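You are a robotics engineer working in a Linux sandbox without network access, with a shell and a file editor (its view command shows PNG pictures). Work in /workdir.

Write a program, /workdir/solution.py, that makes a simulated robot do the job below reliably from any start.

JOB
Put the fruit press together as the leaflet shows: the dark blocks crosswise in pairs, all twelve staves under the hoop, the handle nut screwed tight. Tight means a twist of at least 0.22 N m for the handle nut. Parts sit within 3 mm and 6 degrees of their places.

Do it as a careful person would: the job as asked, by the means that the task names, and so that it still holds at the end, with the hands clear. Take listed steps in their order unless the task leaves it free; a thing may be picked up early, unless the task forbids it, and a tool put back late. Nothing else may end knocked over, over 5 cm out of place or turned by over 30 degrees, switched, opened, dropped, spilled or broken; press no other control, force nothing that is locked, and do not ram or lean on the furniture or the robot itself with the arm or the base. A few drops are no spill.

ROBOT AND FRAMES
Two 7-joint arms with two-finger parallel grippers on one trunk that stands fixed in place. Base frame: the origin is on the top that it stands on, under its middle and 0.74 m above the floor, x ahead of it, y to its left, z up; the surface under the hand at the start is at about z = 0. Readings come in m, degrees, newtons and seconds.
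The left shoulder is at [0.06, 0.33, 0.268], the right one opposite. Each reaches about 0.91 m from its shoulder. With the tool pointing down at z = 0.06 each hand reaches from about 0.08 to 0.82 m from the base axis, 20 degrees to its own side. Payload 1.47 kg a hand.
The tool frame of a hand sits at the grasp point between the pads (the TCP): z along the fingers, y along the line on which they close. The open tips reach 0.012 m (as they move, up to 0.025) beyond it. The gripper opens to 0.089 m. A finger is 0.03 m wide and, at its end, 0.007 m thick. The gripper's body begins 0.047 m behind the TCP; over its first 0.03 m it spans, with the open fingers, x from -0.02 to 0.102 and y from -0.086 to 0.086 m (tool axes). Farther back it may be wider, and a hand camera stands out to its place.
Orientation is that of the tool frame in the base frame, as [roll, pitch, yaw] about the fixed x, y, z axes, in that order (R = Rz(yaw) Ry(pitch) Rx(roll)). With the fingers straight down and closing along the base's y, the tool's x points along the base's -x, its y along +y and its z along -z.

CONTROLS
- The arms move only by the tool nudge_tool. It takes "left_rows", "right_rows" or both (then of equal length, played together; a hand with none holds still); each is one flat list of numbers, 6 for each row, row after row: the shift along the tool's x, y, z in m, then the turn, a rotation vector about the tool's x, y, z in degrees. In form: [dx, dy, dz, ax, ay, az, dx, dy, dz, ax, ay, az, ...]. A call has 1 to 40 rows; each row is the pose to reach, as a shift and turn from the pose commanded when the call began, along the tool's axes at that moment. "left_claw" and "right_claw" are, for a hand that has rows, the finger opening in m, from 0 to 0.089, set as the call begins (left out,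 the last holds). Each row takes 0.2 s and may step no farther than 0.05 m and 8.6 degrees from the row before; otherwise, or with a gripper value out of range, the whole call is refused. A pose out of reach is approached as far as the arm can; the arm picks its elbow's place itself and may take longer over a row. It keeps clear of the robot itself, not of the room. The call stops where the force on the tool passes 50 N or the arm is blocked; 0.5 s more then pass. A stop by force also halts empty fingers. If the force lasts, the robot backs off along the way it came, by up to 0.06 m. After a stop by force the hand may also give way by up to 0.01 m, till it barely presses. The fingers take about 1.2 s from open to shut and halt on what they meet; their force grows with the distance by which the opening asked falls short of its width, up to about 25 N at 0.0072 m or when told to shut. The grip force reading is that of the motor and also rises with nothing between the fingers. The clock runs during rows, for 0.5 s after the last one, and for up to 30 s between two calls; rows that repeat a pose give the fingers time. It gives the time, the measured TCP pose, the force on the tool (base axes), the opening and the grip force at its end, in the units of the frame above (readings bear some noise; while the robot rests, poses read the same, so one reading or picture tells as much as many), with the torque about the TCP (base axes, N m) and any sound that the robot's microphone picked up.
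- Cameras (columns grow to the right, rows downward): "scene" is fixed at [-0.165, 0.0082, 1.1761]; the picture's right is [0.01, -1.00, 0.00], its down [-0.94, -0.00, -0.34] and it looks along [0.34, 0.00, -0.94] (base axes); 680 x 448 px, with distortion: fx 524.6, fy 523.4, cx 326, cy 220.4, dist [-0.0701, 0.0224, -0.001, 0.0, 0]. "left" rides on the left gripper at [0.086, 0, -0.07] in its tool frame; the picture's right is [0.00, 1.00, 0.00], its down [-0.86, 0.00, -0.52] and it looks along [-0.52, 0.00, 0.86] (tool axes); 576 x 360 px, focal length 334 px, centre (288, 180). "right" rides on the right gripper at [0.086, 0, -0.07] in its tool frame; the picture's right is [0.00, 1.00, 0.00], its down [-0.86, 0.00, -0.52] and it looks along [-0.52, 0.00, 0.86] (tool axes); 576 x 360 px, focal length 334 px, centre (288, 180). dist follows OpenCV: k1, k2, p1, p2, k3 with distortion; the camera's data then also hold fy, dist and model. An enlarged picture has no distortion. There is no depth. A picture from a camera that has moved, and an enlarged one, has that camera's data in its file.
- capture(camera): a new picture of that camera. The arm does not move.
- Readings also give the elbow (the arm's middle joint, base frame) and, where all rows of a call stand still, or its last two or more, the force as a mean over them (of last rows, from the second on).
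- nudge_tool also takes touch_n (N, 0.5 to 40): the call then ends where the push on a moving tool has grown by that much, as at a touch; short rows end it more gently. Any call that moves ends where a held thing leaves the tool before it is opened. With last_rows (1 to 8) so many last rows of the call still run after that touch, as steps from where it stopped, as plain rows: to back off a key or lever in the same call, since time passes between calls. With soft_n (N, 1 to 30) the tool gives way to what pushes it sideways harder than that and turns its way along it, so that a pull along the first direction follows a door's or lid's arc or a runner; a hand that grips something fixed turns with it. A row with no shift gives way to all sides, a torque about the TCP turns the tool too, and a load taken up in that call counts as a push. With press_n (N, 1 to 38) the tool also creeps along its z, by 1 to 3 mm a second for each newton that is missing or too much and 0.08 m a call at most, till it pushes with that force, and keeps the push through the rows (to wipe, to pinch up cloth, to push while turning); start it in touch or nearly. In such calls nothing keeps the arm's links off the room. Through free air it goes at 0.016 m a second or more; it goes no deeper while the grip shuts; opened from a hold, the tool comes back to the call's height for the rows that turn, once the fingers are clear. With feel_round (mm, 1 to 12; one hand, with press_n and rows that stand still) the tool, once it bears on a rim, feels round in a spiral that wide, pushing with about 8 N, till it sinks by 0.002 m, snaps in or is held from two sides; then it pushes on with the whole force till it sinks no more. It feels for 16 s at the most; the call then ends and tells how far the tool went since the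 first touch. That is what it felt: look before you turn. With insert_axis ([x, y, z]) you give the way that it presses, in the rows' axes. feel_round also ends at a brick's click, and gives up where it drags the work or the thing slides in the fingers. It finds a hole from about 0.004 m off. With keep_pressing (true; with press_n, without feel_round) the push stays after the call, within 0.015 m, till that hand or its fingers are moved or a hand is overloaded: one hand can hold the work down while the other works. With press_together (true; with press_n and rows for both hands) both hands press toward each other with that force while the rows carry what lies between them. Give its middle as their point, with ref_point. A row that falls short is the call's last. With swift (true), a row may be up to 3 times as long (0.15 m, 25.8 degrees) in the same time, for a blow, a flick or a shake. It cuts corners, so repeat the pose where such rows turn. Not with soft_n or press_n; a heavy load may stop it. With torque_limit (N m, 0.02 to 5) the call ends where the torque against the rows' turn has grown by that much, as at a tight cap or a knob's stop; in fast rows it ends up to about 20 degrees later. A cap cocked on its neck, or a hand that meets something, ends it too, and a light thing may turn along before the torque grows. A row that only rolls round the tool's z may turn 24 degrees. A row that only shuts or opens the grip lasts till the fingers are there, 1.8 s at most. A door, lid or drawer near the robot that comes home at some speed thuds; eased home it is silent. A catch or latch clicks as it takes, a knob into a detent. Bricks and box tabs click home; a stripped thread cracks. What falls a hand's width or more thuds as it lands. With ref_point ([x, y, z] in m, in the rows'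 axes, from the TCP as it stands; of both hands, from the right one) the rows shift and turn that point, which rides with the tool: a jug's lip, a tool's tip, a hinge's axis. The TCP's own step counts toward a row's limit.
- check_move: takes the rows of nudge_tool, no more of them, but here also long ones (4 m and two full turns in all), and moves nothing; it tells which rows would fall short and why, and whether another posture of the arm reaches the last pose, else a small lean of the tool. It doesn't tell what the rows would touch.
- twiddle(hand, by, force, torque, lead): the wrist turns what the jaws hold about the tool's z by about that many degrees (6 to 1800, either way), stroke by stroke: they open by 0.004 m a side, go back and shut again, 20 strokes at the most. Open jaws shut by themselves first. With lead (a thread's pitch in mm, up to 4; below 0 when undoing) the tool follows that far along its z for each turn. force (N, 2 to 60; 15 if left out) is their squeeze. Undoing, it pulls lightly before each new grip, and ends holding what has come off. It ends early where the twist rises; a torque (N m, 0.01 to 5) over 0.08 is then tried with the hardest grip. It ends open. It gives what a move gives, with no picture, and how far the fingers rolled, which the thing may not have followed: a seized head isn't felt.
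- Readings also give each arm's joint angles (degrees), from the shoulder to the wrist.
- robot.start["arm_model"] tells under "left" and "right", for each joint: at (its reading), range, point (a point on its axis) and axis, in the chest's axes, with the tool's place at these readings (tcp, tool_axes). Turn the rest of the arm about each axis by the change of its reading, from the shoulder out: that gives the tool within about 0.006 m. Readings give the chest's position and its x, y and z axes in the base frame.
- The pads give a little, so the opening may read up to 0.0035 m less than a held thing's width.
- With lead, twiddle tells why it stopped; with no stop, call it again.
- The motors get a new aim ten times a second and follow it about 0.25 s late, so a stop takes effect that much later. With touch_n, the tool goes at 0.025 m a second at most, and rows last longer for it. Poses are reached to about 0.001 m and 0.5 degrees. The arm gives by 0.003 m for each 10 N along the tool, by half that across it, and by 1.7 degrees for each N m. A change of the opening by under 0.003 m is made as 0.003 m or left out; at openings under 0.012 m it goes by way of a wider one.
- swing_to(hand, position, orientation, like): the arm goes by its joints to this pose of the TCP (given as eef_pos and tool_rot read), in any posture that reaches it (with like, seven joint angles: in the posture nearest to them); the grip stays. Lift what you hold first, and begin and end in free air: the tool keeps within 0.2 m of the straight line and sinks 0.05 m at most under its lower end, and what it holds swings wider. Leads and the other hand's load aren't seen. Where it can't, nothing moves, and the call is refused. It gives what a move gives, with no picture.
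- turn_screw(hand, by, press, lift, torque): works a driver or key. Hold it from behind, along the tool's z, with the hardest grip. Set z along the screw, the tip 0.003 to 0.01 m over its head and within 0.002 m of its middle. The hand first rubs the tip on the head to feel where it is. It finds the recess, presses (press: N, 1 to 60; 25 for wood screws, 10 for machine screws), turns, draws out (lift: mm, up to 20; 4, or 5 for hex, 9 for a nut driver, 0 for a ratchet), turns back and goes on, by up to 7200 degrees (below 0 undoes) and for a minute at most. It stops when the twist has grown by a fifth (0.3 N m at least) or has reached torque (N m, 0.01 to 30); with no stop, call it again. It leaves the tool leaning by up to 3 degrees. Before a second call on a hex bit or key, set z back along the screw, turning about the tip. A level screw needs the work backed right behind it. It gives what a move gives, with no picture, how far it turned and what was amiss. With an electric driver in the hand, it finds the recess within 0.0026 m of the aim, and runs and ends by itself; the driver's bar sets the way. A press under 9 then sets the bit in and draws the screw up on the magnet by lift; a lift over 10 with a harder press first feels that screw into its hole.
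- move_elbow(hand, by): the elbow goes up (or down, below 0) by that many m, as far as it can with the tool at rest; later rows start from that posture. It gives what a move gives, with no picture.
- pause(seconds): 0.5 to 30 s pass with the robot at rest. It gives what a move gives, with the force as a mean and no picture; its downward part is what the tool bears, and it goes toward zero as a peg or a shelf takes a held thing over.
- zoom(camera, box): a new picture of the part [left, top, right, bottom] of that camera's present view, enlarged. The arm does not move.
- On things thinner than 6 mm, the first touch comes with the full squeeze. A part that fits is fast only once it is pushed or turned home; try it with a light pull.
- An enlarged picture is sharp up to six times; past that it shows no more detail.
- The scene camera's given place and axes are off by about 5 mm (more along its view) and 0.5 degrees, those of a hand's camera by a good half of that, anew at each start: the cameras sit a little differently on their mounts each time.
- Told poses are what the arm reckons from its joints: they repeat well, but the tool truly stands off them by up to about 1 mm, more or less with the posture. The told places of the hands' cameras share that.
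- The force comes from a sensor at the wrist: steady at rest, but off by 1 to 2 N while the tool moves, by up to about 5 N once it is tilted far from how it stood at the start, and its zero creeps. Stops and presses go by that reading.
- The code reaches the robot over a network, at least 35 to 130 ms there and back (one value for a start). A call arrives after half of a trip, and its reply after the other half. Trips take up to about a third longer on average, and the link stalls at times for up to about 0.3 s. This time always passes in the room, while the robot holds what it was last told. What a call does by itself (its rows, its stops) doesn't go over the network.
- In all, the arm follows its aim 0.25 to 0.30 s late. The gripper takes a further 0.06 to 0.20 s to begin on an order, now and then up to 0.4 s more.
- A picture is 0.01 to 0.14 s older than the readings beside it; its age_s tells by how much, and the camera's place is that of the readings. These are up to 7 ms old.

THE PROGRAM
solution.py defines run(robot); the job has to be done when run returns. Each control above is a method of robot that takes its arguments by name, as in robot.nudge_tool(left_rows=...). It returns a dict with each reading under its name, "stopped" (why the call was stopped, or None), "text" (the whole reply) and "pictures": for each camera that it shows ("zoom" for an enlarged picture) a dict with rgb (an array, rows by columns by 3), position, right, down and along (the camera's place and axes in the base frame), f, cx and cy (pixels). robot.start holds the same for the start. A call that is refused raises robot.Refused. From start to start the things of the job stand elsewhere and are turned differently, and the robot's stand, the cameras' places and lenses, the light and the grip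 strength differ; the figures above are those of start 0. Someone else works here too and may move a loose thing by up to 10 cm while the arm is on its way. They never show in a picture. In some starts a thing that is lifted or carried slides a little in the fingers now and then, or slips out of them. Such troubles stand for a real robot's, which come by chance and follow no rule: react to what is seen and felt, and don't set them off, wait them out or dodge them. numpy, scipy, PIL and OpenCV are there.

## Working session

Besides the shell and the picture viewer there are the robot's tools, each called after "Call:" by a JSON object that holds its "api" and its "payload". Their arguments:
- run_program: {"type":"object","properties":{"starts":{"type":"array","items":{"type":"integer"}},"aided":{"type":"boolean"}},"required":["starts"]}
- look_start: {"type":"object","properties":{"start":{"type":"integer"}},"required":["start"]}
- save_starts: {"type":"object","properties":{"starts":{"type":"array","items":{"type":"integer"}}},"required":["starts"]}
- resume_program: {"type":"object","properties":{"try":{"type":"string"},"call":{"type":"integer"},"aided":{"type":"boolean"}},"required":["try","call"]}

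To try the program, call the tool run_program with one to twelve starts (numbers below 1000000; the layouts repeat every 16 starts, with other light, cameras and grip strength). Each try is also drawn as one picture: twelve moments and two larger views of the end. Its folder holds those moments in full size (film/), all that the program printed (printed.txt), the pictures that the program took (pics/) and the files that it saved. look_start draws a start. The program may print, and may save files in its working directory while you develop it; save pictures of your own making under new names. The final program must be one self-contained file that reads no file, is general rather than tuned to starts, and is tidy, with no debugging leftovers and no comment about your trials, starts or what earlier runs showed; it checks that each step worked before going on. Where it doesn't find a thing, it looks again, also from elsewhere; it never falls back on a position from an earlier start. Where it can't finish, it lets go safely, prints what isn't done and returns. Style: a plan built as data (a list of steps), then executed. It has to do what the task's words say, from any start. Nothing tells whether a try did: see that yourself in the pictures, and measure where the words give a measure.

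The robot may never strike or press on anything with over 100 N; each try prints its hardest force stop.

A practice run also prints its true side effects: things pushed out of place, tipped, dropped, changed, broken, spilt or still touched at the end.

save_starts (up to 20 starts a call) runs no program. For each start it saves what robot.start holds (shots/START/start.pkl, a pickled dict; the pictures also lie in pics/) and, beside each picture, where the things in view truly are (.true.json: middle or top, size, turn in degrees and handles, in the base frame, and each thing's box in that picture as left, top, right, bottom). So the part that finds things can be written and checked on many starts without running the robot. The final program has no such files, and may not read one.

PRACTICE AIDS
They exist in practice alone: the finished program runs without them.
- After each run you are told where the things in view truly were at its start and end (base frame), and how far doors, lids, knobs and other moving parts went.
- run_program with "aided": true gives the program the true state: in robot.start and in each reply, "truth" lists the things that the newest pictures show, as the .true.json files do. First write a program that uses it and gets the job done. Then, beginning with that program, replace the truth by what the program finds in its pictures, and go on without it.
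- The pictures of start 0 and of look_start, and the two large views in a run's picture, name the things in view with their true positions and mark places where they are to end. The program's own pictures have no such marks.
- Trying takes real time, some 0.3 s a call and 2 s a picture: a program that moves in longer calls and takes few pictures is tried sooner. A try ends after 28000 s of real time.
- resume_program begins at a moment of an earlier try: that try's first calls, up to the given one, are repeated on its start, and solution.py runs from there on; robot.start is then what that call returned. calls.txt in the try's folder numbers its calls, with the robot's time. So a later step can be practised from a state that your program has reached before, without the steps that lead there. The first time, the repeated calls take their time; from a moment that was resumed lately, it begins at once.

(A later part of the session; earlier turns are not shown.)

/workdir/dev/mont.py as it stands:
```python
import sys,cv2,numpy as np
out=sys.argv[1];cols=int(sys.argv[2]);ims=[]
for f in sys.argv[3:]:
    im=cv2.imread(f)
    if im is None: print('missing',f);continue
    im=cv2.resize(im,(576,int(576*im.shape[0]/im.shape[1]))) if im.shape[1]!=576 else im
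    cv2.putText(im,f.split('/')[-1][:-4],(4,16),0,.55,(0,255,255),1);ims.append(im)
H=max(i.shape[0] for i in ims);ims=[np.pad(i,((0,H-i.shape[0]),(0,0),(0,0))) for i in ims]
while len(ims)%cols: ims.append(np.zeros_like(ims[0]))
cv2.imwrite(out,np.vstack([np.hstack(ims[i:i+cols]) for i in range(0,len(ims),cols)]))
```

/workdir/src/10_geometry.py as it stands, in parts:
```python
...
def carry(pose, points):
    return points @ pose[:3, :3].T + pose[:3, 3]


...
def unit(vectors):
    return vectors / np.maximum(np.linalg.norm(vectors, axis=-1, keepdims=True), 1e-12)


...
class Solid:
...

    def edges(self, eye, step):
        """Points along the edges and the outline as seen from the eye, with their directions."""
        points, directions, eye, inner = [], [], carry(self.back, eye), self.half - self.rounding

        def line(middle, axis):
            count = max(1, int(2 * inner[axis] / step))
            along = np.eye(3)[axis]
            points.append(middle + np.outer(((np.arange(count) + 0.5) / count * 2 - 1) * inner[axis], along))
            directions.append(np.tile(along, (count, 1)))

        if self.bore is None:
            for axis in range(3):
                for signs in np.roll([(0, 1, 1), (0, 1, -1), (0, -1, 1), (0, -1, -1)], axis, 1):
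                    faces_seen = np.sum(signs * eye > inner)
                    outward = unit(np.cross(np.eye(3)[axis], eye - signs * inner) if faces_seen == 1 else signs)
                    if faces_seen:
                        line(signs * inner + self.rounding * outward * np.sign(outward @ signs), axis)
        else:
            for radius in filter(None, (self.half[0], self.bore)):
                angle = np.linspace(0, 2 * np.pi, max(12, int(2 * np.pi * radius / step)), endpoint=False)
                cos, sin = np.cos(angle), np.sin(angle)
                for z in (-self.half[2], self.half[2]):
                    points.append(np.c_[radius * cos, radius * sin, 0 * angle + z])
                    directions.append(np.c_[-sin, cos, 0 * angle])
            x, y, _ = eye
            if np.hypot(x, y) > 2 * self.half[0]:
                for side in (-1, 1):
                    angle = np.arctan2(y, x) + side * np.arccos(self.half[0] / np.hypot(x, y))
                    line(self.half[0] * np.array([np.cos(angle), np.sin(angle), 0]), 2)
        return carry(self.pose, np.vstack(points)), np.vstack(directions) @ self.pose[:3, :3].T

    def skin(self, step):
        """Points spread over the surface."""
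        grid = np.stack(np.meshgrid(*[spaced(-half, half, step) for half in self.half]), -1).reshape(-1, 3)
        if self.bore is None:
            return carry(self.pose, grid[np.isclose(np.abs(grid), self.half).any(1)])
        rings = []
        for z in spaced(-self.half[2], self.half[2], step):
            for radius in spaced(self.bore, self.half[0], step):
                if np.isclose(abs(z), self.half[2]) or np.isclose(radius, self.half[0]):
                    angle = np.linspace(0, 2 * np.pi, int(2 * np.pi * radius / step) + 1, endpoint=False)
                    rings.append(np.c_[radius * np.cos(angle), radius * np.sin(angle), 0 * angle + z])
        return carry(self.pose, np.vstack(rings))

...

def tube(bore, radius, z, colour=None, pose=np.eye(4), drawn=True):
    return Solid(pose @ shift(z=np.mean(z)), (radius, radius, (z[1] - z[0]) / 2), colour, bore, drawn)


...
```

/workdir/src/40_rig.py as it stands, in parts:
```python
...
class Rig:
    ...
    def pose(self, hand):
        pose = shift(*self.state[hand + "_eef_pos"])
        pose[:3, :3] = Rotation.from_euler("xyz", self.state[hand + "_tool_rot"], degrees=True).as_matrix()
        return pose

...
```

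Call:
{"api": "resume_program", "payload": {"try": "012_start39", "call": 495, "aided": true}}

```text
start 39: the program ran to its end; ended at 790 s after 70 calls; force stops 0; side effects: fp nut is still touched; picture: runs/017_start39/film.png
truly, at the start (base frame, m): press pan middle [0.29, 0.138, 0.068], turned 179.0 degrees; oak stave middle [0.442, 0.302, 0.056], turned 0.0 degrees; oak stave middle [0.442, 0.252, 0.056], turned 0.0 degrees; oak stave middle [0.442, 0.202, 0.056], turned 0.0 degrees; oak stave middle [0.498, 0.302, 0.056], turned 0.0 degrees; oak stave middle [0.498, 0.252, 0.056], turned 0.0 degrees; oak stave middle [0.498, 0.202, 0.056], turned 0.0 degrees; oak stave middle [0.467, -0.031, 0.056], turned -9.0 degrees; oak stave middle [0.459, -0.081, 0.056], turned -9.0 degrees; oak stave middle [0.452, -0.13, 0.056], turned -9.0 degrees; oak stave middle [0.522, -0.04, 0.056], turned -9.0 degrees; oak stave middle [0.515, -0.089, 0.056], turned -9.0 degrees; oak stave middle [0.507, -0.139, 0.056], turned -9.0 degrees; dark press block middle [0.17, 0.339, 0.013], turned -76.0 degrees; dark press block middle [0.373, 0.386, 0.013], turned 27.0 degrees; dark press block middle [0.196, 0.477, 0.013], turned 113.0 degrees
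truly, at the end (base frame, m): press pan middle [0.29, 0.138, 0.068], turned 179.0 degrees; oak stave middle [0.324, 0.204, 0.08], turned 59.0 degrees; oak stave middle [0.348, 0.179, 0.08], turned 29.0 degrees; oak stave middle [0.348, 0.112, 0.08], turned -30.0 degrees; oak stave middle [0.289, 0.079, 0.08], turned -90.0 degrees; oak stave middle [0.357, 0.146, 0.08], turned -1.0 degrees; oak stave middle [0.256, 0.089, 0.08], turned 60.0 degrees; oak stave middle [0.232, 0.114, 0.08], turned 29.0 degrees; oak stave middle [0.223, 0.147, 0.08], turned 180.0 degrees; oak stave middle [0.291, 0.213, 0.08], turned 89.0 degrees; oak stave middle [0.232, 0.18, 0.08], turned -30.0 degrees; oak stave middle [0.257, 0.204, 0.08], turned 120.0 degrees; dark press block middle [0.262, 0.146, 0.085], turned -91.0 degrees; dark press block middle [0.289, 0.117, 0.059], turned 179.0 degrees; dark press block middle [0.319, 0.146, 0.085], turned 89.0 degrees; dark press block middle [0.291, 0.175, 0.059], turned -1.0 degrees
[0] == shift nut right 0.48 0
[5] examine nut (0.1 -0.2 -1.0 | -0.2 0.0 0.1) [0.82 0.96 1.  ]
[8] examine nut (0.0 -0.8 1.1 | -1.6 0.1 -0.0) [0.68 0.83 0.43]
[9] width 0.0307 [-0.7  0.4  0. ]
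[10] in hand (-1.3 0.2 0.8 | 0.6 3.7 0.1) [0.78 0.87 0.42]
[12] lifted 0.0307 [ 0.1 -0.5 -3.1] None
[14] in hand (-1.1 -0.1 0.2 | 1.2 3.2 -0.1) [0.88 0.91 0.45]
[17] set down (0.2 -0.0 0.4 | 0.0 -0.0 -0.1)
[20] == shift nut right 0.44 0
[22] examine nut (0.2 2.4 -1.3 | 2.0 0.0 -0.0) [0.84 0.96 1.  ]
[25] examine nut (-0.1 -0.0 1.4 | -0.2 0.1 -0.0) [0.89 0.8  0.34]
[26] width 0.0307 [ 0.2 -1.2 -0.8]
[27] in hand (-0.7 -0.1 0.0 | -0.3 0.0 -0.0) [0.88 0.82 0.22]
[29] lifted 0.0307 [ 0.3 -1.1 -3.4] None
[31] in hand (0.8 -0.0 0.6 | 0.1 1.6 -0.1) [0.61 1.   0.25]
[34] set down (-0.7 -0.2 0.3 | 0.1 -0.2 0.0)
[42] examine nut (2.0 -1.0 0.0 | -0.1 -0.0 0.1) [0.72 0.89 1.  ]
[45] examine nut (0.1 -0.7 0.1 | -0.2 -0.0 -0.4) [0.8  0.82 0.75]
[46] width 0.0312 [-0.6 -0.5 -0.4]
[47] in hand (-0.3 0.6 -2.1 | -0.4 -0.4 -0.4) [0.89 0.82 0.69]
[49] lifted 0.0312 [ 0.  -0.6 -2.9] None
50 held (417.6 134.9 120.1 | 0.2 -0.1 -89.5) [-0.1, -0.6, -2.7] -0.01 0.0312 -81.2 
[53] in hand (0.5 0.0 -1.8 | -0.6 -0.1 0.0) [0.93 0.82 0.68]
[53] pan (0.1 -1.3 0.0 | 0.0 -0.0 -0.2) [0.72 0.73 0.07]
[57] in hand (0.1 0.5 -0.1 | 0.1 0.1 -0.1) [0.82 0.83 0.68]
[57] pan (-0.5 -0.7 -0.6 | 0.0 0.0 -0.1) [0.88 0.81 0.07]
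58 over (0.0 0.5 140.9 | 0.2 0.1 30.0) [0.2, -0.4, -2.9] 0.0 0.0312 -142.1 
60 touch (-0.5 -0.8 127.5 | 0.1 0.1 30.1) [-2.6, 0.2, -2.8] -0.03 0.0312 -141.7 
62 turn (-0.2 -1.1 127.2 | 0.1 0.1 -14.6) [-2.6, -3.6, 1.2] 0.03 0.0312 -97.8 
63 turn (-0.1 -1.6 126.8 | 0.1 0.4 -59.6) [-4.4, -4.9, 2.4] 0.03 0.0312 -53.7 
64 turn (-0.6 -2.0 126.6 | 0.2 0.5 -104.5) [-4.4, -5.0, 2.4] 0.03 0.0312 -9.7 
65 turn (-1.1 -1.9 126.4 | 0.5 0.6 -149.5) [-5.8, -3.8, 0.8] 0.02 0.0312 34.4 
66 turn (-1.2 -1.0 126.1 | -0.3 -1.5 165.5) [-4.7, -2.7, 1.6] 0.03 0.0312 79.0 
67 turn (-0.9 -0.7 125.9 | -0.0 -0.9 120.4) [-4.8, -1.5, 1.0] 0.02 0.0312 122.9 
70 pull (-0.9 -0.7 125.9 | -0.0 -0.9 120.4) [-4.1, 0.4, -2.2] 0.01 0.0312 122.9 
calls 70 real 162 cpu 7
```

```bash
cd /workdir; d=$(ls -d runs/* | tail -1); head -14 $d/printed.txt | cut -c1-150; python3 dev/mont.py tmp/a.png 3 $(ls $d/pics/*.png | tail -12)
```

```text
[0] == shift nut right 0.48 0
[5] examine nut (0.1 -0.2 -1.0 | -0.2 0.0 0.1) [0.82 0.96 1.  ]
[8] examine nut (0.0 -0.8 1.1 | -1.6 0.1 -0.0) [0.68 0.83 0.43]
[9] width 0.0307 [-0.7  0.4  0. ]
[10] in hand (-1.3 0.2 0.8 | 0.6 3.7 0.1) [0.78 0.87 0.42]
[12] lifted 0.0307 [ 0.1 -0.5 -3.1] None
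[14] in hand (-1.1 -0.1 0.2 | 1.2 3.2 -0.1) [0.88 0.91 0.45]
[17] set down (0.2 -0.0 0.4 | 0.0 -0.0 -0.1)
[20] == shift nut right 0.44 0
[22] examine nut (0.2 2.4 -1.3 | 2.0 0.0 -0.0) [0.84 0.96 1.  ]
[25] examine nut (-0.1 -0.0 1.4 | -0.2 0.1 -0.0) [0.89 0.8  0.34]
[26] width 0.0307 [ 0.2 -1.2 -0.8]
[27] in hand (-0.7 -0.1 0.0 | -0.3 0.0 -0.0) [0.88 0.82 0.22]
[29] lifted 0.0307 [ 0.3 -1.1 -3.4] None
```

View /workdir/tmp/a.png

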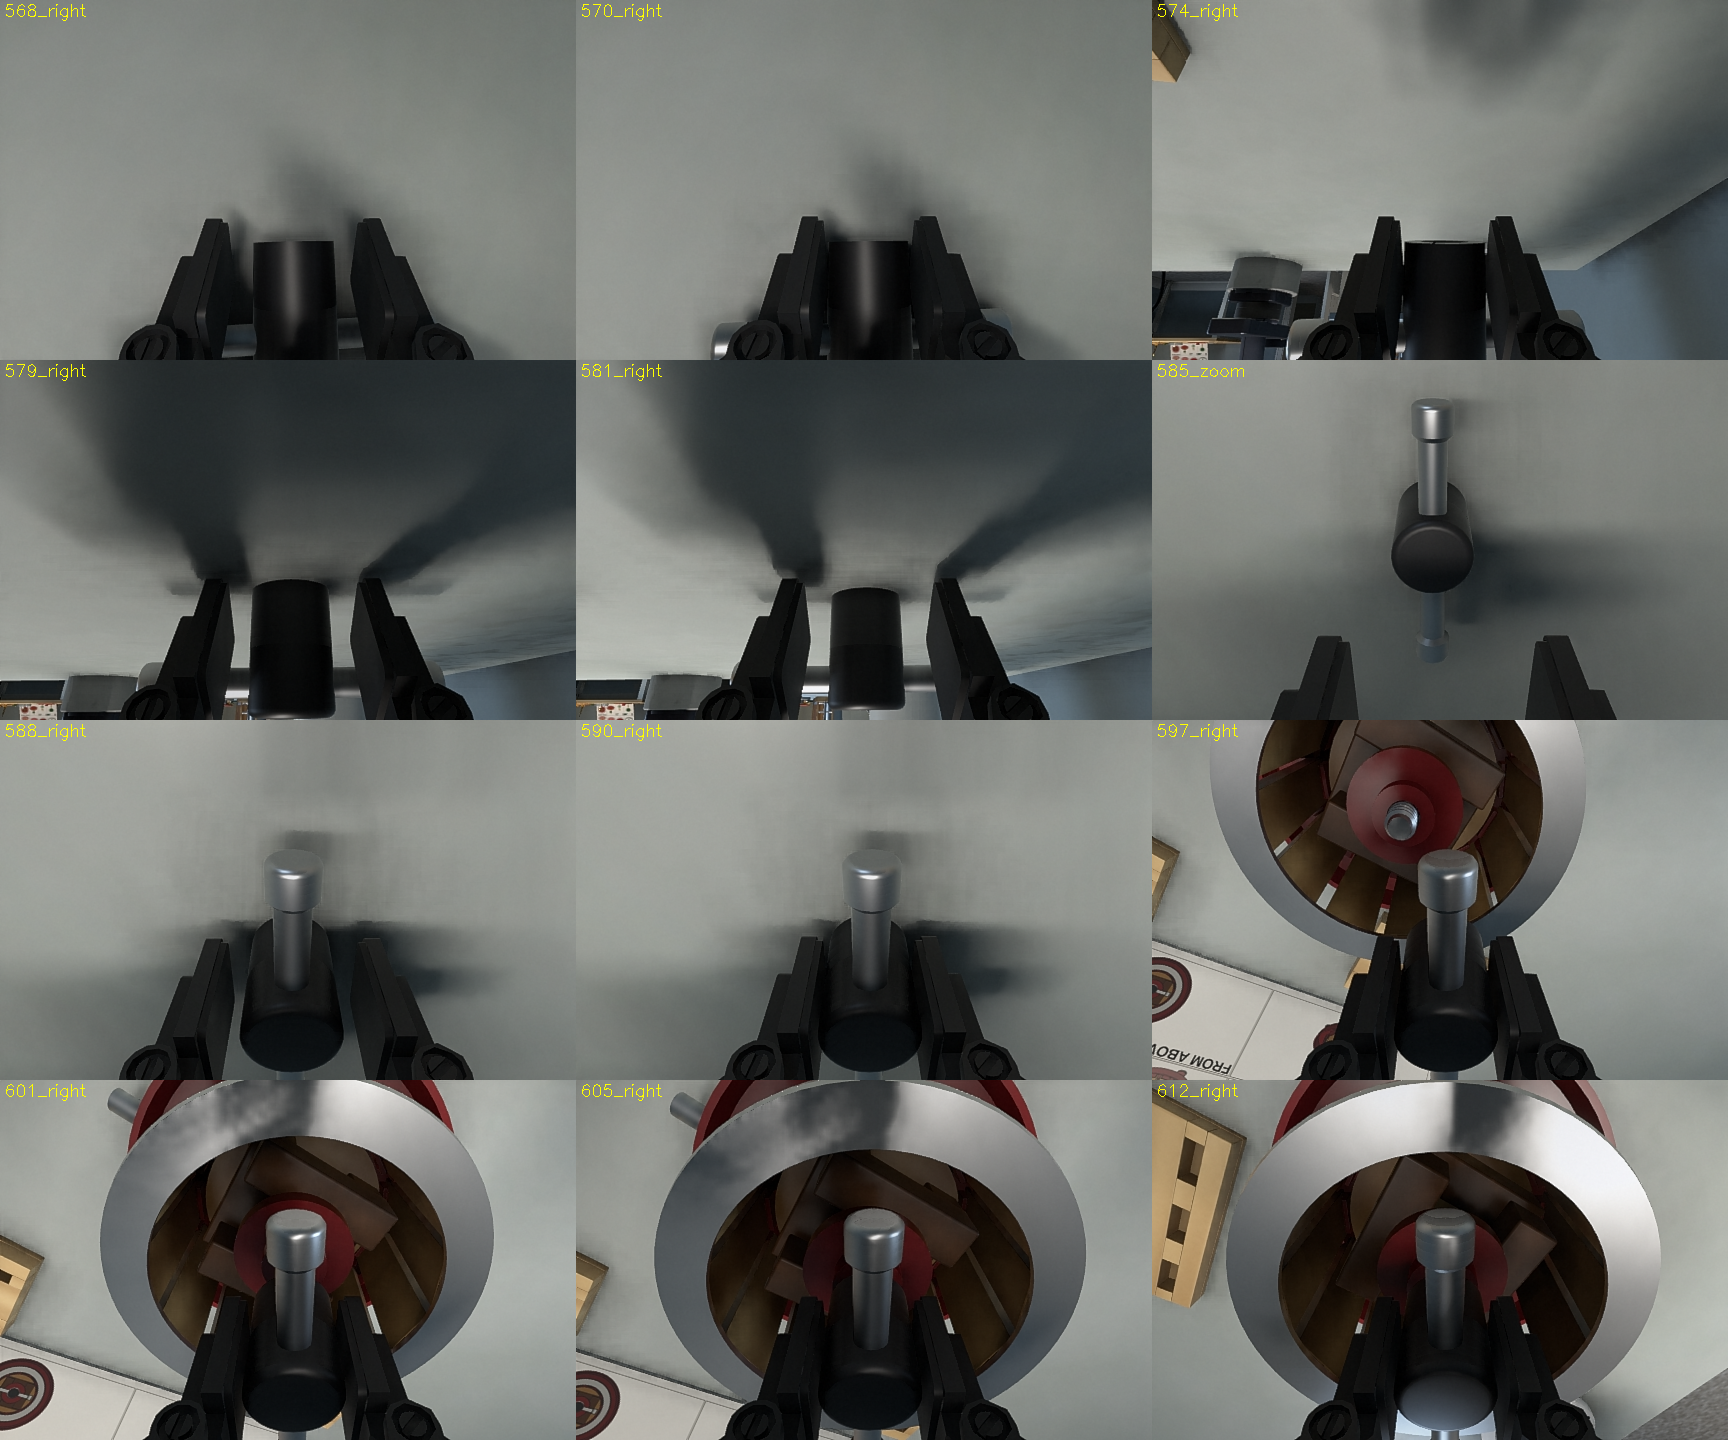

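```bash
cd /workdir; python3 - <<'E'
s=open('src/10_geometry.py').read()
a=s.index('    def edges(self, eye, step):');b=s.index('    def skin(')
s=s[:a]+'''    def edges(self, eye, step):
        """Points along the edges and the outline as seen from the eye, with their directions."""
        eye, inner, axes, pieces = carry(self.back, eye), self.half - self.rounding, np.eye(3), []

        def line(middle, axis, *normals):
            count = max(1, int(2 * inner[axis] / step))
            points = middle + np.outer(((np.arange(count) + 0.5) / count * 2 - 1) * inner[axis], axes[axis])
            pieces.append(np.broadcast_arrays(points, axes[axis], *normals))

        if self.bore is None:
            for axis, one, other in product(range(3), (-1, 1), (-1, 1)):
                normals = one * axes[axis - 1], other * axes[axis - 2]
                line(sum(normals) * inner, axis, *normals)
        else:
            for radius, side in ((inner[0], 1), (self.bore + self.rounding, -1))[:1 + bool(self.bore)]:
                angle = np.linspace(0, 2 * np.pi, max(12, int(2 * np.pi * radius / step)), endpoint=False)
                out = np.c_[np.cos(angle), np.sin(angle), 0 * angle]
                for up in (-axes[2], axes[2]):
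                    pieces.append(np.broadcast_arrays(radius * out + up * inner, np.cross(axes[2], out), side * out, up))
            distance = np.hypot(*eye[:2])
            for side in (-1, 1) if distance > 2 * self.half[0] else ():
                angle = np.arctan2(eye[1], eye[0]) + side * np.arccos(self.half[0] / distance)
                line(inner[0] * np.array([np.cos(angle), np.sin(angle), 0]), 2, eye / distance, (np.cos(angle), np.sin(angle), 0) - 0.1 * eye)
        points, directions, one, other = map(np.vstack, zip(*pieces))
        faces_seen = np.sum([((eye - points) * normal).sum(1) > 0 for normal in (one, other)], axis=0)
        across = np.cross(directions, eye - points)
        across *= np.sign((across * (one + other)).sum(1, keepdims=True))
        points += self.rounding * unit(np.where(faces_seen[:, None] == 2, one + other, across))
        return carry(self.pose, points[faces_seen > 0]), directions[faces_seen > 0] @ self.pose[:3, :3].T

'''+s[b:]
s=s.replace('''                line(inner[0] * np.array([np.cos(angle), np.sin(angle), 0]), 2, eye / distance, (np.cos(angle), np.sin(angle), 0) - 0.1 * eye)
''','''                out = np.array([np.cos(angle), np.sin(angle), 0])
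                line(inner[0] * out, 2, out + unit(eye), out - unit(eye))
''')
s=s.replace("def tube(bore, radius, z, colour=None, pose=np.eye(4), drawn=True):","def tube(bore, radius, z, colour=None, pose=np.eye(4), drawn=True, rounding=0.0):").replace("colour, bore, drawn)","colour, bore, drawn, rounding)")
open('src/10_geometry.py','w').write(s)
import cv2,numpy as np
g=lambda i:(255*(i/255.)**0.5).astype(np.uint8)
def crop(f,x,y,w=180,h=150): return cv2.resize(g(cv2.imread(f))[y:y+h,x:x+w],None,fx=3,fy=3,interpolation=cv2.INTER_CUBIC)
cv2.imwrite('tmp/a.png',np.hstack([crop('runs/017_start39/pics/581_right.png',200,210),crop('runs/016_start39/pics/550_left.png',200,160),crop('runs/017_start39/pics/588_right.png',200,210)]))
E
```

```text
(no output)
```

View /workdir/tmp/a.png

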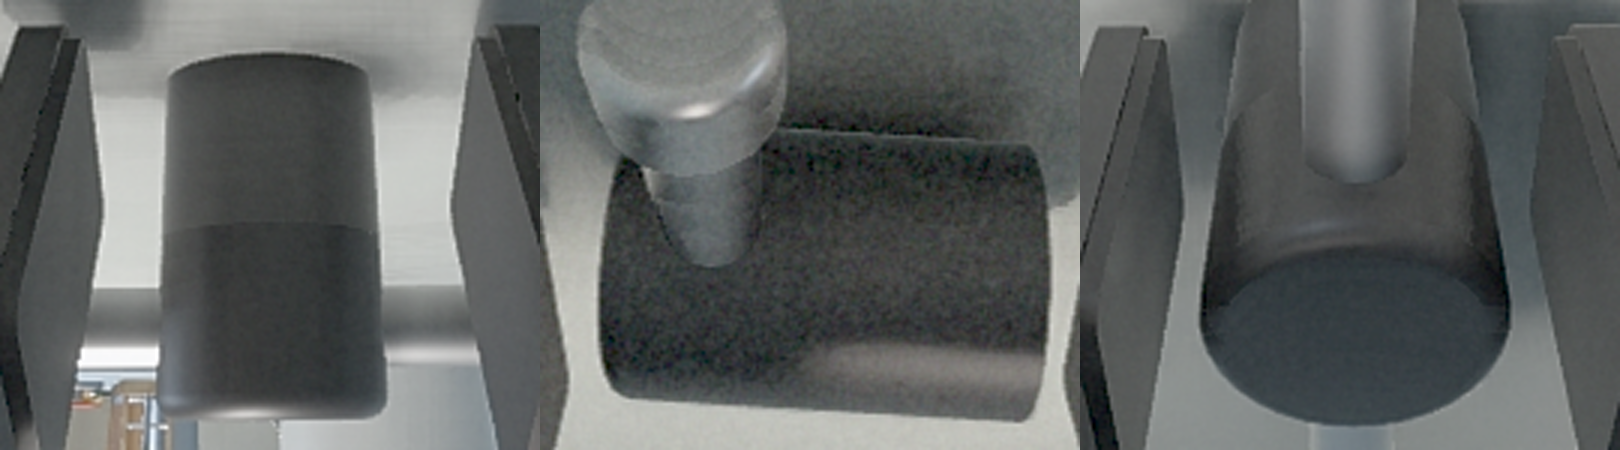

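```bash
cd /workdir; ls; ls src dev runs | head -100; wc -l src/* dev/*
```

```text
__pycache__
dev
pics
runs
shots
solution.py
src
start0
tmp
dev:
base0.py
fake.py
fit0.py
fit1.py
fit2.py
fit3.py
fit4.py
k0.py
k1.py
k2.py
kin0.py
lib.py
mk.sh
mk_rooms.py
mont.py
note.py
p_a.py
p_stock.py
p_survey.py
p_x.py
rec.py
resume.sh
state.py
t.py
t_arm.py
t_col.py
t_hunt.py
t_reach.py
t_reach2.py
t_round.py
t_wall.py
util.py
x1.py

runs:
002_start1
003_start12
004_start12
005_start1
006_start1
008_start16
008_start20
008_start26
008_start28
009_start17
009_start18
009_start19
009_start21
009_start22
009_start23
009_start24
009_start25
009_start27
009_start29
009_start30
009_start31
010_start33
010_start39
011_start33
011_start39
012_start33
012_start39
013_start33
014_start39
015_start39
016_start39
017_start39

src:
10_geometry.py
20_parts.py
30_arm.py
40_rig.py
50_view.py
60_room.py
70_work.py
   252 src/10_geometry.py
    54 src/20_parts.py
   128 src/30_arm.py
   207 src/40_rig.py
   274 src/50_view.py
   277 src/60_room.py
   244 src/70_work.py
    54 dev/base0.py
    16 dev/fake.py
    53 dev/fit0.py
    25 dev/fit1.py
     6 dev/fit2.py
    20 dev/fit3.py
    46 dev/fit4.py
    21 dev/k0.py
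    31 dev/k1.py
    17 dev/k2.py
    59 dev/kin0.py
    90 dev/lib.py
     3 dev/mk.sh
    17 dev/mk_rooms.py
    10 dev/mont.py
     4 dev/note.py
    13 dev/p_a.py
     2 dev/p_stock.py
    24 dev/p_survey.py
    20 dev/p_x.py
    28 dev/rec.py
     8 dev/resume.sh
    16 dev/state.py
     6 dev/t.py
    10 dev/t_arm.py
    23 dev/t_col.py
    27 dev/t_hunt.py
    16 dev/t_reach.py
    13 dev/t_reach2.py
    17 dev/t_round.py
    11 dev/t_wall.py
    25 dev/util.py
    29 dev/x1.py
  2196 total
```

```bash
cd /workdir; cat src/10_geometry.py src/20_parts.py
```

```text
"""Put the fruit press together with two arms and their hand cameras.

Lengths are in metres, angles in degrees, poses are 4 x 4 matrices in the base frame.
The job is the list that build_plan() returns; run() carries it out step by step.
"""
from collections import namedtuple
from functools import cached_property
from itertools import product

import cv2
import numpy as np
from scipy.spatial.transform import Rotation

HANDS = ("left", "right")


class Trouble(Exception):
    """A move or a check did not turn out as it should."""


# ---------------------------------------------------------------- poses

def shift(x=0.0, y=0.0, z=0.0):
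    pose = np.eye(4)
    pose[:3, 3] = x, y, z
    return pose


def turn(x=0.0, y=0.0, z=0.0):
    """The pose turned by a rotation vector."""
    pose = np.eye(4)
    pose[:3, :3] = cv2.Rodrigues(np.radians([x, y, z]))[0]
    return pose


def inverse(pose):
    return np.linalg.inv(pose)


def carry(pose, points):
    return points @ pose[:3, :3].T + pose[:3, 3]


def twist_of(pose):
    """Shift and rotation vector of a pose, as six numbers."""
    return np.r_[pose[:3, 3], Rotation.from_matrix(pose[:3, :3]).as_rotvec(degrees=True)]


def pose_of(twist):
    return shift(*twist[:3]) @ turn(*twist[3:])


def apart(one, other):
    """Distance and angle between two poses."""
    twist = twist_of(inverse(one) @ other)
    return np.linalg.norm(twist[:3]), np.linalg.norm(twist[3:])


def heading_of(pose):
    return np.degrees(np.arctan2(pose[1, 0], pose[0, 0]))


def tilt_of(pose):
    return np.degrees(np.arccos(np.clip(pose[2, 2], -1, 1)))


def levelled(pose, height=0.0):
    return shift(*pose[:2, 3], height) @ turn(z=heading_of(pose))


def raised(pose, height):
    return shift(z=height) @ pose


def unit(vectors):
    return vectors / np.maximum(np.linalg.norm(vectors, axis=-1, keepdims=True), 1e-12)


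def spaced(start, end, step):
    return np.linspace(start, end, int(np.linalg.norm(np.subtract(end, start)) / step) + 2)


def pointing_down(heading=0.0, lean=0.0, bank=0.0):
    """Tool orientation: the camera looks towards heading, the wrist leans that way, then aside."""
    return turn(z=heading) @ turn(y=lean) @ turn(x=bank) @ turn(y=180)


# ---------------------------------------------------------------- solids

class Solid:
    """A box, or a tube along its z, that knows distances, lines of sight and its own edges."""

    def __init__(self, pose, half, colour, bore=None, drawn=True, rounding=0.0):
        self.pose, self.back, self.half = pose, inverse(pose), np.array(half, float)
        self.colour, self.bore, self.drawn, self.rounding = colour, bore, drawn, rounding

    def distance(self, points):
        local = carry(self.back, points)
        over = np.abs(local) - self.half
        if self.bore is not None:
            radius = np.hypot(local[..., 0], local[..., 1])
            over[..., 0] = np.maximum(radius - self.half[0], self.bore - radius if self.bore else -1)
            over[..., 1] = -1
        return np.linalg.norm(np.maximum(over, 0), axis=-1) + np.minimum(over.max(-1), 0)

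    def hides(self, eye, points, grow):
        """Which of the points the solid, made larger by grow, hides from the eye."""
        start = carry(self.back, eye)
        way = carry(self.back, points) - start
        way[np.abs(way) < 1e-9] = 1e-9
        half = self.half + grow - 0.5 * self.rounding
        one, other = (-half - start) / way, (half - start) / way
        enter = np.maximum(np.minimum(one, other).max(1), 0)
        leave = np.minimum(np.maximum(one, other).min(1), 1)
        if self.bore is None:
            return enter < leave

        def within(radius):
            square = (way[:, :2] ** 2).sum(1)
            middle = -(way[:, :2] @ start[:2]) / square
            span = np.sqrt(np.maximum(middle ** 2 - (start[:2] @ start[:2] - radius ** 2) / square, 0))
            return middle - span, middle + span

        first, last = within(half[0])
        enter, leave = np.maximum(enter, first), np.minimum(leave, last)
        first, last = within(max(self.bore - grow, 0) if self.bore else 0)
        return (enter < leave) & ((enter < first) | (leave > last))

    def edges(self, eye, step):
        """Points along the edges and the outline as seen from the eye, with their directions."""
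        eye, inner, axes, pieces = carry(self.back, eye), self.half - self.rounding, np.eye(3), []

        def line(middle, axis, *normals):
            count = max(1, int(2 * inner[axis] / step))
            points = middle + np.outer(((np.arange(count) + 0.5) / count * 2 - 1) * inner[axis], axes[axis])
            pieces.append(np.broadcast_arrays(points, axes[axis], *normals))

        if self.bore is None:
            for axis, one, other in product(range(3), (-1, 1), (-1, 1)):
                normals = one * axes[axis - 1], other * axes[axis - 2]
                line(sum(normals) * inner, axis, *normals)
        else:
            for radius, side in ((inner[0], 1), (self.bore + self.rounding, -1))[:1 + bool(self.bore)]:
                angle = np.linspace(0, 2 * np.pi, max(12, int(2 * np.pi * radius / step)), endpoint=False)
                out = np.c_[np.cos(angle), np.sin(angle), 0 * angle]
                for up in (-axes[2], axes[2]):
                    pieces.append(np.broadcast_arrays(radius * out + up * inner, np.cross(axes[2], out), side * out, up))
            distance = np.hypot(*eye[:2])
            for side in (-1, 1) if distance > 2 * self.half[0] else ():
                angle = np.arctan2(eye[1], eye[0]) + side * np.arccos(self.half[0] / distance)
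                out = np.array([np.cos(angle), np.sin(angle), 0])
                line(inner[0] * out, 2, out + unit(eye), out - unit(eye))
        points, directions, one, other = map(np.vstack, zip(*pieces))
        faces_seen = np.sum([((eye - points) * normal).sum(1) > 0 for normal in (one, other)], axis=0)
        across = np.cross(directions, eye - points)
        across *= np.sign((across * (one + other)).sum(1, keepdims=True))
        points += self.rounding * unit(np.where(faces_seen[:, None] == 2, one + other, across))
        return carry(self.pose, points[faces_seen > 0]), directions[faces_seen > 0] @ self.pose[:3, :3].T

    def skin(self, step):
        """Points spread over the surface."""
        grid = np.stack(np.meshgrid(*[spaced(-half, half, step) for half in self.half]), -1).reshape(-1, 3)
        if self.bore is None:
            return carry(self.pose, grid[np.isclose(np.abs(grid), self.half).any(1)])
        rings = []
        for z in spaced(-self.half[2], self.half[2], step):
            for radius in spaced(self.bore, self.half[0], step):
                if np.isclose(abs(z), self.half[2]) or np.isclose(radius, self.half[0]):
                    angle = np.linspace(0, 2 * np.pi, int(2 * np.pi * radius / step) + 1, endpoint=False)
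                    rings.append(np.c_[radius * np.cos(angle), radius * np.sin(angle), 0 * angle + z])
        return carry(self.pose, np.vstack(rings))

    def core(self):
        """Points well inside, which show the solid's colour."""
        bore = self.bore and self.bore + 0.004
        return Solid(self.pose, np.maximum(self.half - 0.004, 0), None, bore).skin(0.012)

    def moved(self, pose):
        return Solid(pose @ self.pose, self.half, self.colour, self.bore, self.drawn, self.rounding)


def box(x, y, z, colour=None, pose=np.eye(4), drawn=True, rounding=0.0):
    """A box over the ranges x, y and z of a frame."""
    low, high = np.transpose([x, y, z])
    return Solid(pose @ shift(*(low + high) / 2), np.abs(high - low) / 2, colour, None, drawn, rounding)


def tube(bore, radius, z, colour=None, pose=np.eye(4), drawn=True, rounding=0.0):
    return Solid(pose @ shift(z=np.mean(z)), (radius, radius, (z[1] - z[0]) / 2), colour, bore, drawn, rounding)


def about(size, middle=0.0):
    return middle - size / 2, middle + size / 2


class Shape:
    """A kind of thing. Its frame lies at the middle of its underside; period is its symmetry about z."""

    def __init__(self, name, period, solids):
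        self.name, self.period, self.solids = name, period, solids
        self.reversible = len(solids) == 1
        self.skin = np.vstack([solid.skin(0.012) for solid in solids])
        self.middle = (self.skin.min(0) + self.skin.max(0)) / 2
        self.radius = np.linalg.norm(self.skin - self.middle, axis=1).max()
        self.cores = {colour: np.vstack([solid.core() for solid in solids if solid.colour == colour])
                      for colour in dict.fromkeys(solid.colour for solid in solids if solid.colour)}


class Thing:
    def __init__(self, shape, pose):
        self.shape, self.pose = shape, pose

    @property
    def middle(self):
        return carry(self.pose, self.shape.middle)

    def gaps(self, centres, radii):
        """How far balls stay from the thing; a rough figure for those that are far from it."""
        gaps = np.linalg.norm(centres - self.middle, axis=-1) - radii - self.shape.radius
        near = gaps < 0.06
        if near.any():
            local = carry(inverse(self.pose), centres[near])
            distance = np.min([solid.distance(local) for solid in self.shape.solids], axis=0)
            gaps[near] = distance - np.broadcast_to(radii, gaps.shape)[near]
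        return gaps

    def hides(self, eye, points, grow):
        ways = points - eye
        nearest = np.clip(ways @ (self.middle - eye) / (ways ** 2).sum(1), 0, 1)
        hidden = np.linalg.norm(eye + ways * nearest[:, None] - self.middle, axis=1) < self.shape.radius + 0.005
        if hidden.any():
            back = inverse(self.pose)
            local_eye, local = carry(back, eye), carry(back, points[hidden])
            hidden[hidden] = np.any([solid.hides(local_eye, local, grow) for solid in self.shape.solids], axis=0)
        return hidden


def alike(shape, pose, step=30):
    """The poses in which a shape looks the same as in this one."""
    ways_up = [pose, pose @ shift(z=2 * shape.middle[2]) @ turn(y=180)][:1 + shape.reversible]
    return [way @ turn(z=angle) for way in ways_up for angle in range(0, 360, shape.period or step)]


def joined(things):
    """Things that move together as one, in the frame of the first."""
    if len(things) == 1:
        return things[0]
    first = things[0]
    solids = [solid.moved(inverse(first.pose) @ thing.pose) for thing in things for solid in thing.shape.solids]
    return Thing(Shape(first.shape.name, 360, solids), first.pose)


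# ---------------------------------------------------------------- the parts of the press

FLOOR = 0.030
SPINDLE_TOP = 0.135
SLOT_RADIUS = 0.067
DISC_THICKNESS = 0.016
BLOCK_HEIGHT = 0.026
BLOCK_OFFSET = 0.029
STAVE_LENGTH = 0.100
HUB_RADIUS = 0.015
HUB_HEIGHT = 0.044
BAR_HEIGHT = 0.034
ALONG_X = turn(y=90)
ALONG_BAR = shift(z=BAR_HEIGHT) @ turn(x=90)

SPOUT = Shape("spout", 360, [tube(0, 0.007, (0.098, 0.120), pose=shift(z=0.022) @ ALONG_X)])
PAN = Shape("pan", 30, [
    tube(0.099, 0.103, (0.044, 0.045)),
    tube(0.093, 0.093, (FLOOR, FLOOR)),
    tube(0, 0.098, (0.018, FLOOR - 0.0005), "red", drawn=False),
    tube(0.097, 0.101, (FLOOR, 0.044), drawn=False),
    tube(0, 0.007, (FLOOR, SPINDLE_TOP - 0.002)),
    tube(0, 0.0052, (SPINDLE_TOP - 0.0005, SPINDLE_TOP)),
    *[box(ribs, about(0.022), (FLOOR, 0.0435), pose=turn(z=angle))
      for angle in range(0, 360, 30) for ribs in ((0.0573, 0.0617), (0.0723, 0.0764))]])
DISC = Shape("disc", 0, [
    tube(0.0079, 0.055, (0, DISC_THICKNESS), "oak"),
    tube(0.0079, 0.014, (DISC_THICKNESS, 0.030))])
BLOCK = Shape("block", 180, [box(about(0.022), about(0.074), (0, BLOCK_HEIGHT), "dark", rounding=0.0017)])
COLLAR = Shape("collar", 0, [tube(0.008, 0.029, (0, 0.010), "red"), tube(0.008, 0.015, (0.010, 0.020), "red")])
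STAVE = Shape("stave", 180, [box(about(0.010), about(0.028), (0, STAVE_LENGTH), "oak", rounding=0.001)])
HOOP = Shape("hoop", 0, [
    tube(0.061, 0.079, (0.0175, 0.018), "steel"),
    tube(0.076, 0.079, (0, 0.0175), drawn=False),
    tube(0.079, 0.079, (0, 0))])
NUT = Shape("nut", 180, [
    tube(0, HUB_RADIUS, (0, HUB_HEIGHT), "black"),
    tube(0, 0.005, about(0.084), "steel", ALONG_BAR),
    *[tube(0, 0.0065, about(0.0105, end), "steel", ALONG_BAR) for end in (-0.04725, 0.04725)]])
RACK = Shape("rack", 180, [box(about(0.096), about(0.152), (0, 0.018), "oak")])
RACK_PLACES = [shift(x, y, 0.006) for x in (-0.028, 0.028) for y in (-0.05, 0, 0.05)]
FULL_RACK = Shape("rack", 180, RACK.solids + [STAVE.solids[0].moved(place) for place in RACK_PLACES])
LEAFLET = Shape("leaflet", 360, [
    box((0, 0.001), about(0.43), (0, 0.30), pose=turn(y=30)),
    *[box((0.005 + 0.577 * z, 0.16), about(0.425), (0, z), drawn=False) for z in (0.05, 0.1, 0.15, 0.2, 0.25)]])
UNSEEN = Shape("unseen", 360, [box((0.44, 0.75), about(1.2), (0, 0.14)), box((0.5, 0.75), about(1.2), (0, 0.22)),
                               box((0.56, 0.75), about(1.2), (0, 0.29))])
CAMERA_POLE = Shape("pole", 360, [
    tube(0, 0.05, (0, 0.08)),
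    box((-0.12, 0.07), about(0.06), (0.07, 0.115)),
    tube(0, 0.025, (0, 0.52), pose=shift(-0.03, 0, 0.1) @ turn(y=-12.4)),
    box((-0.22, -0.02), about(0.18), (0.54, 0.72))])
```

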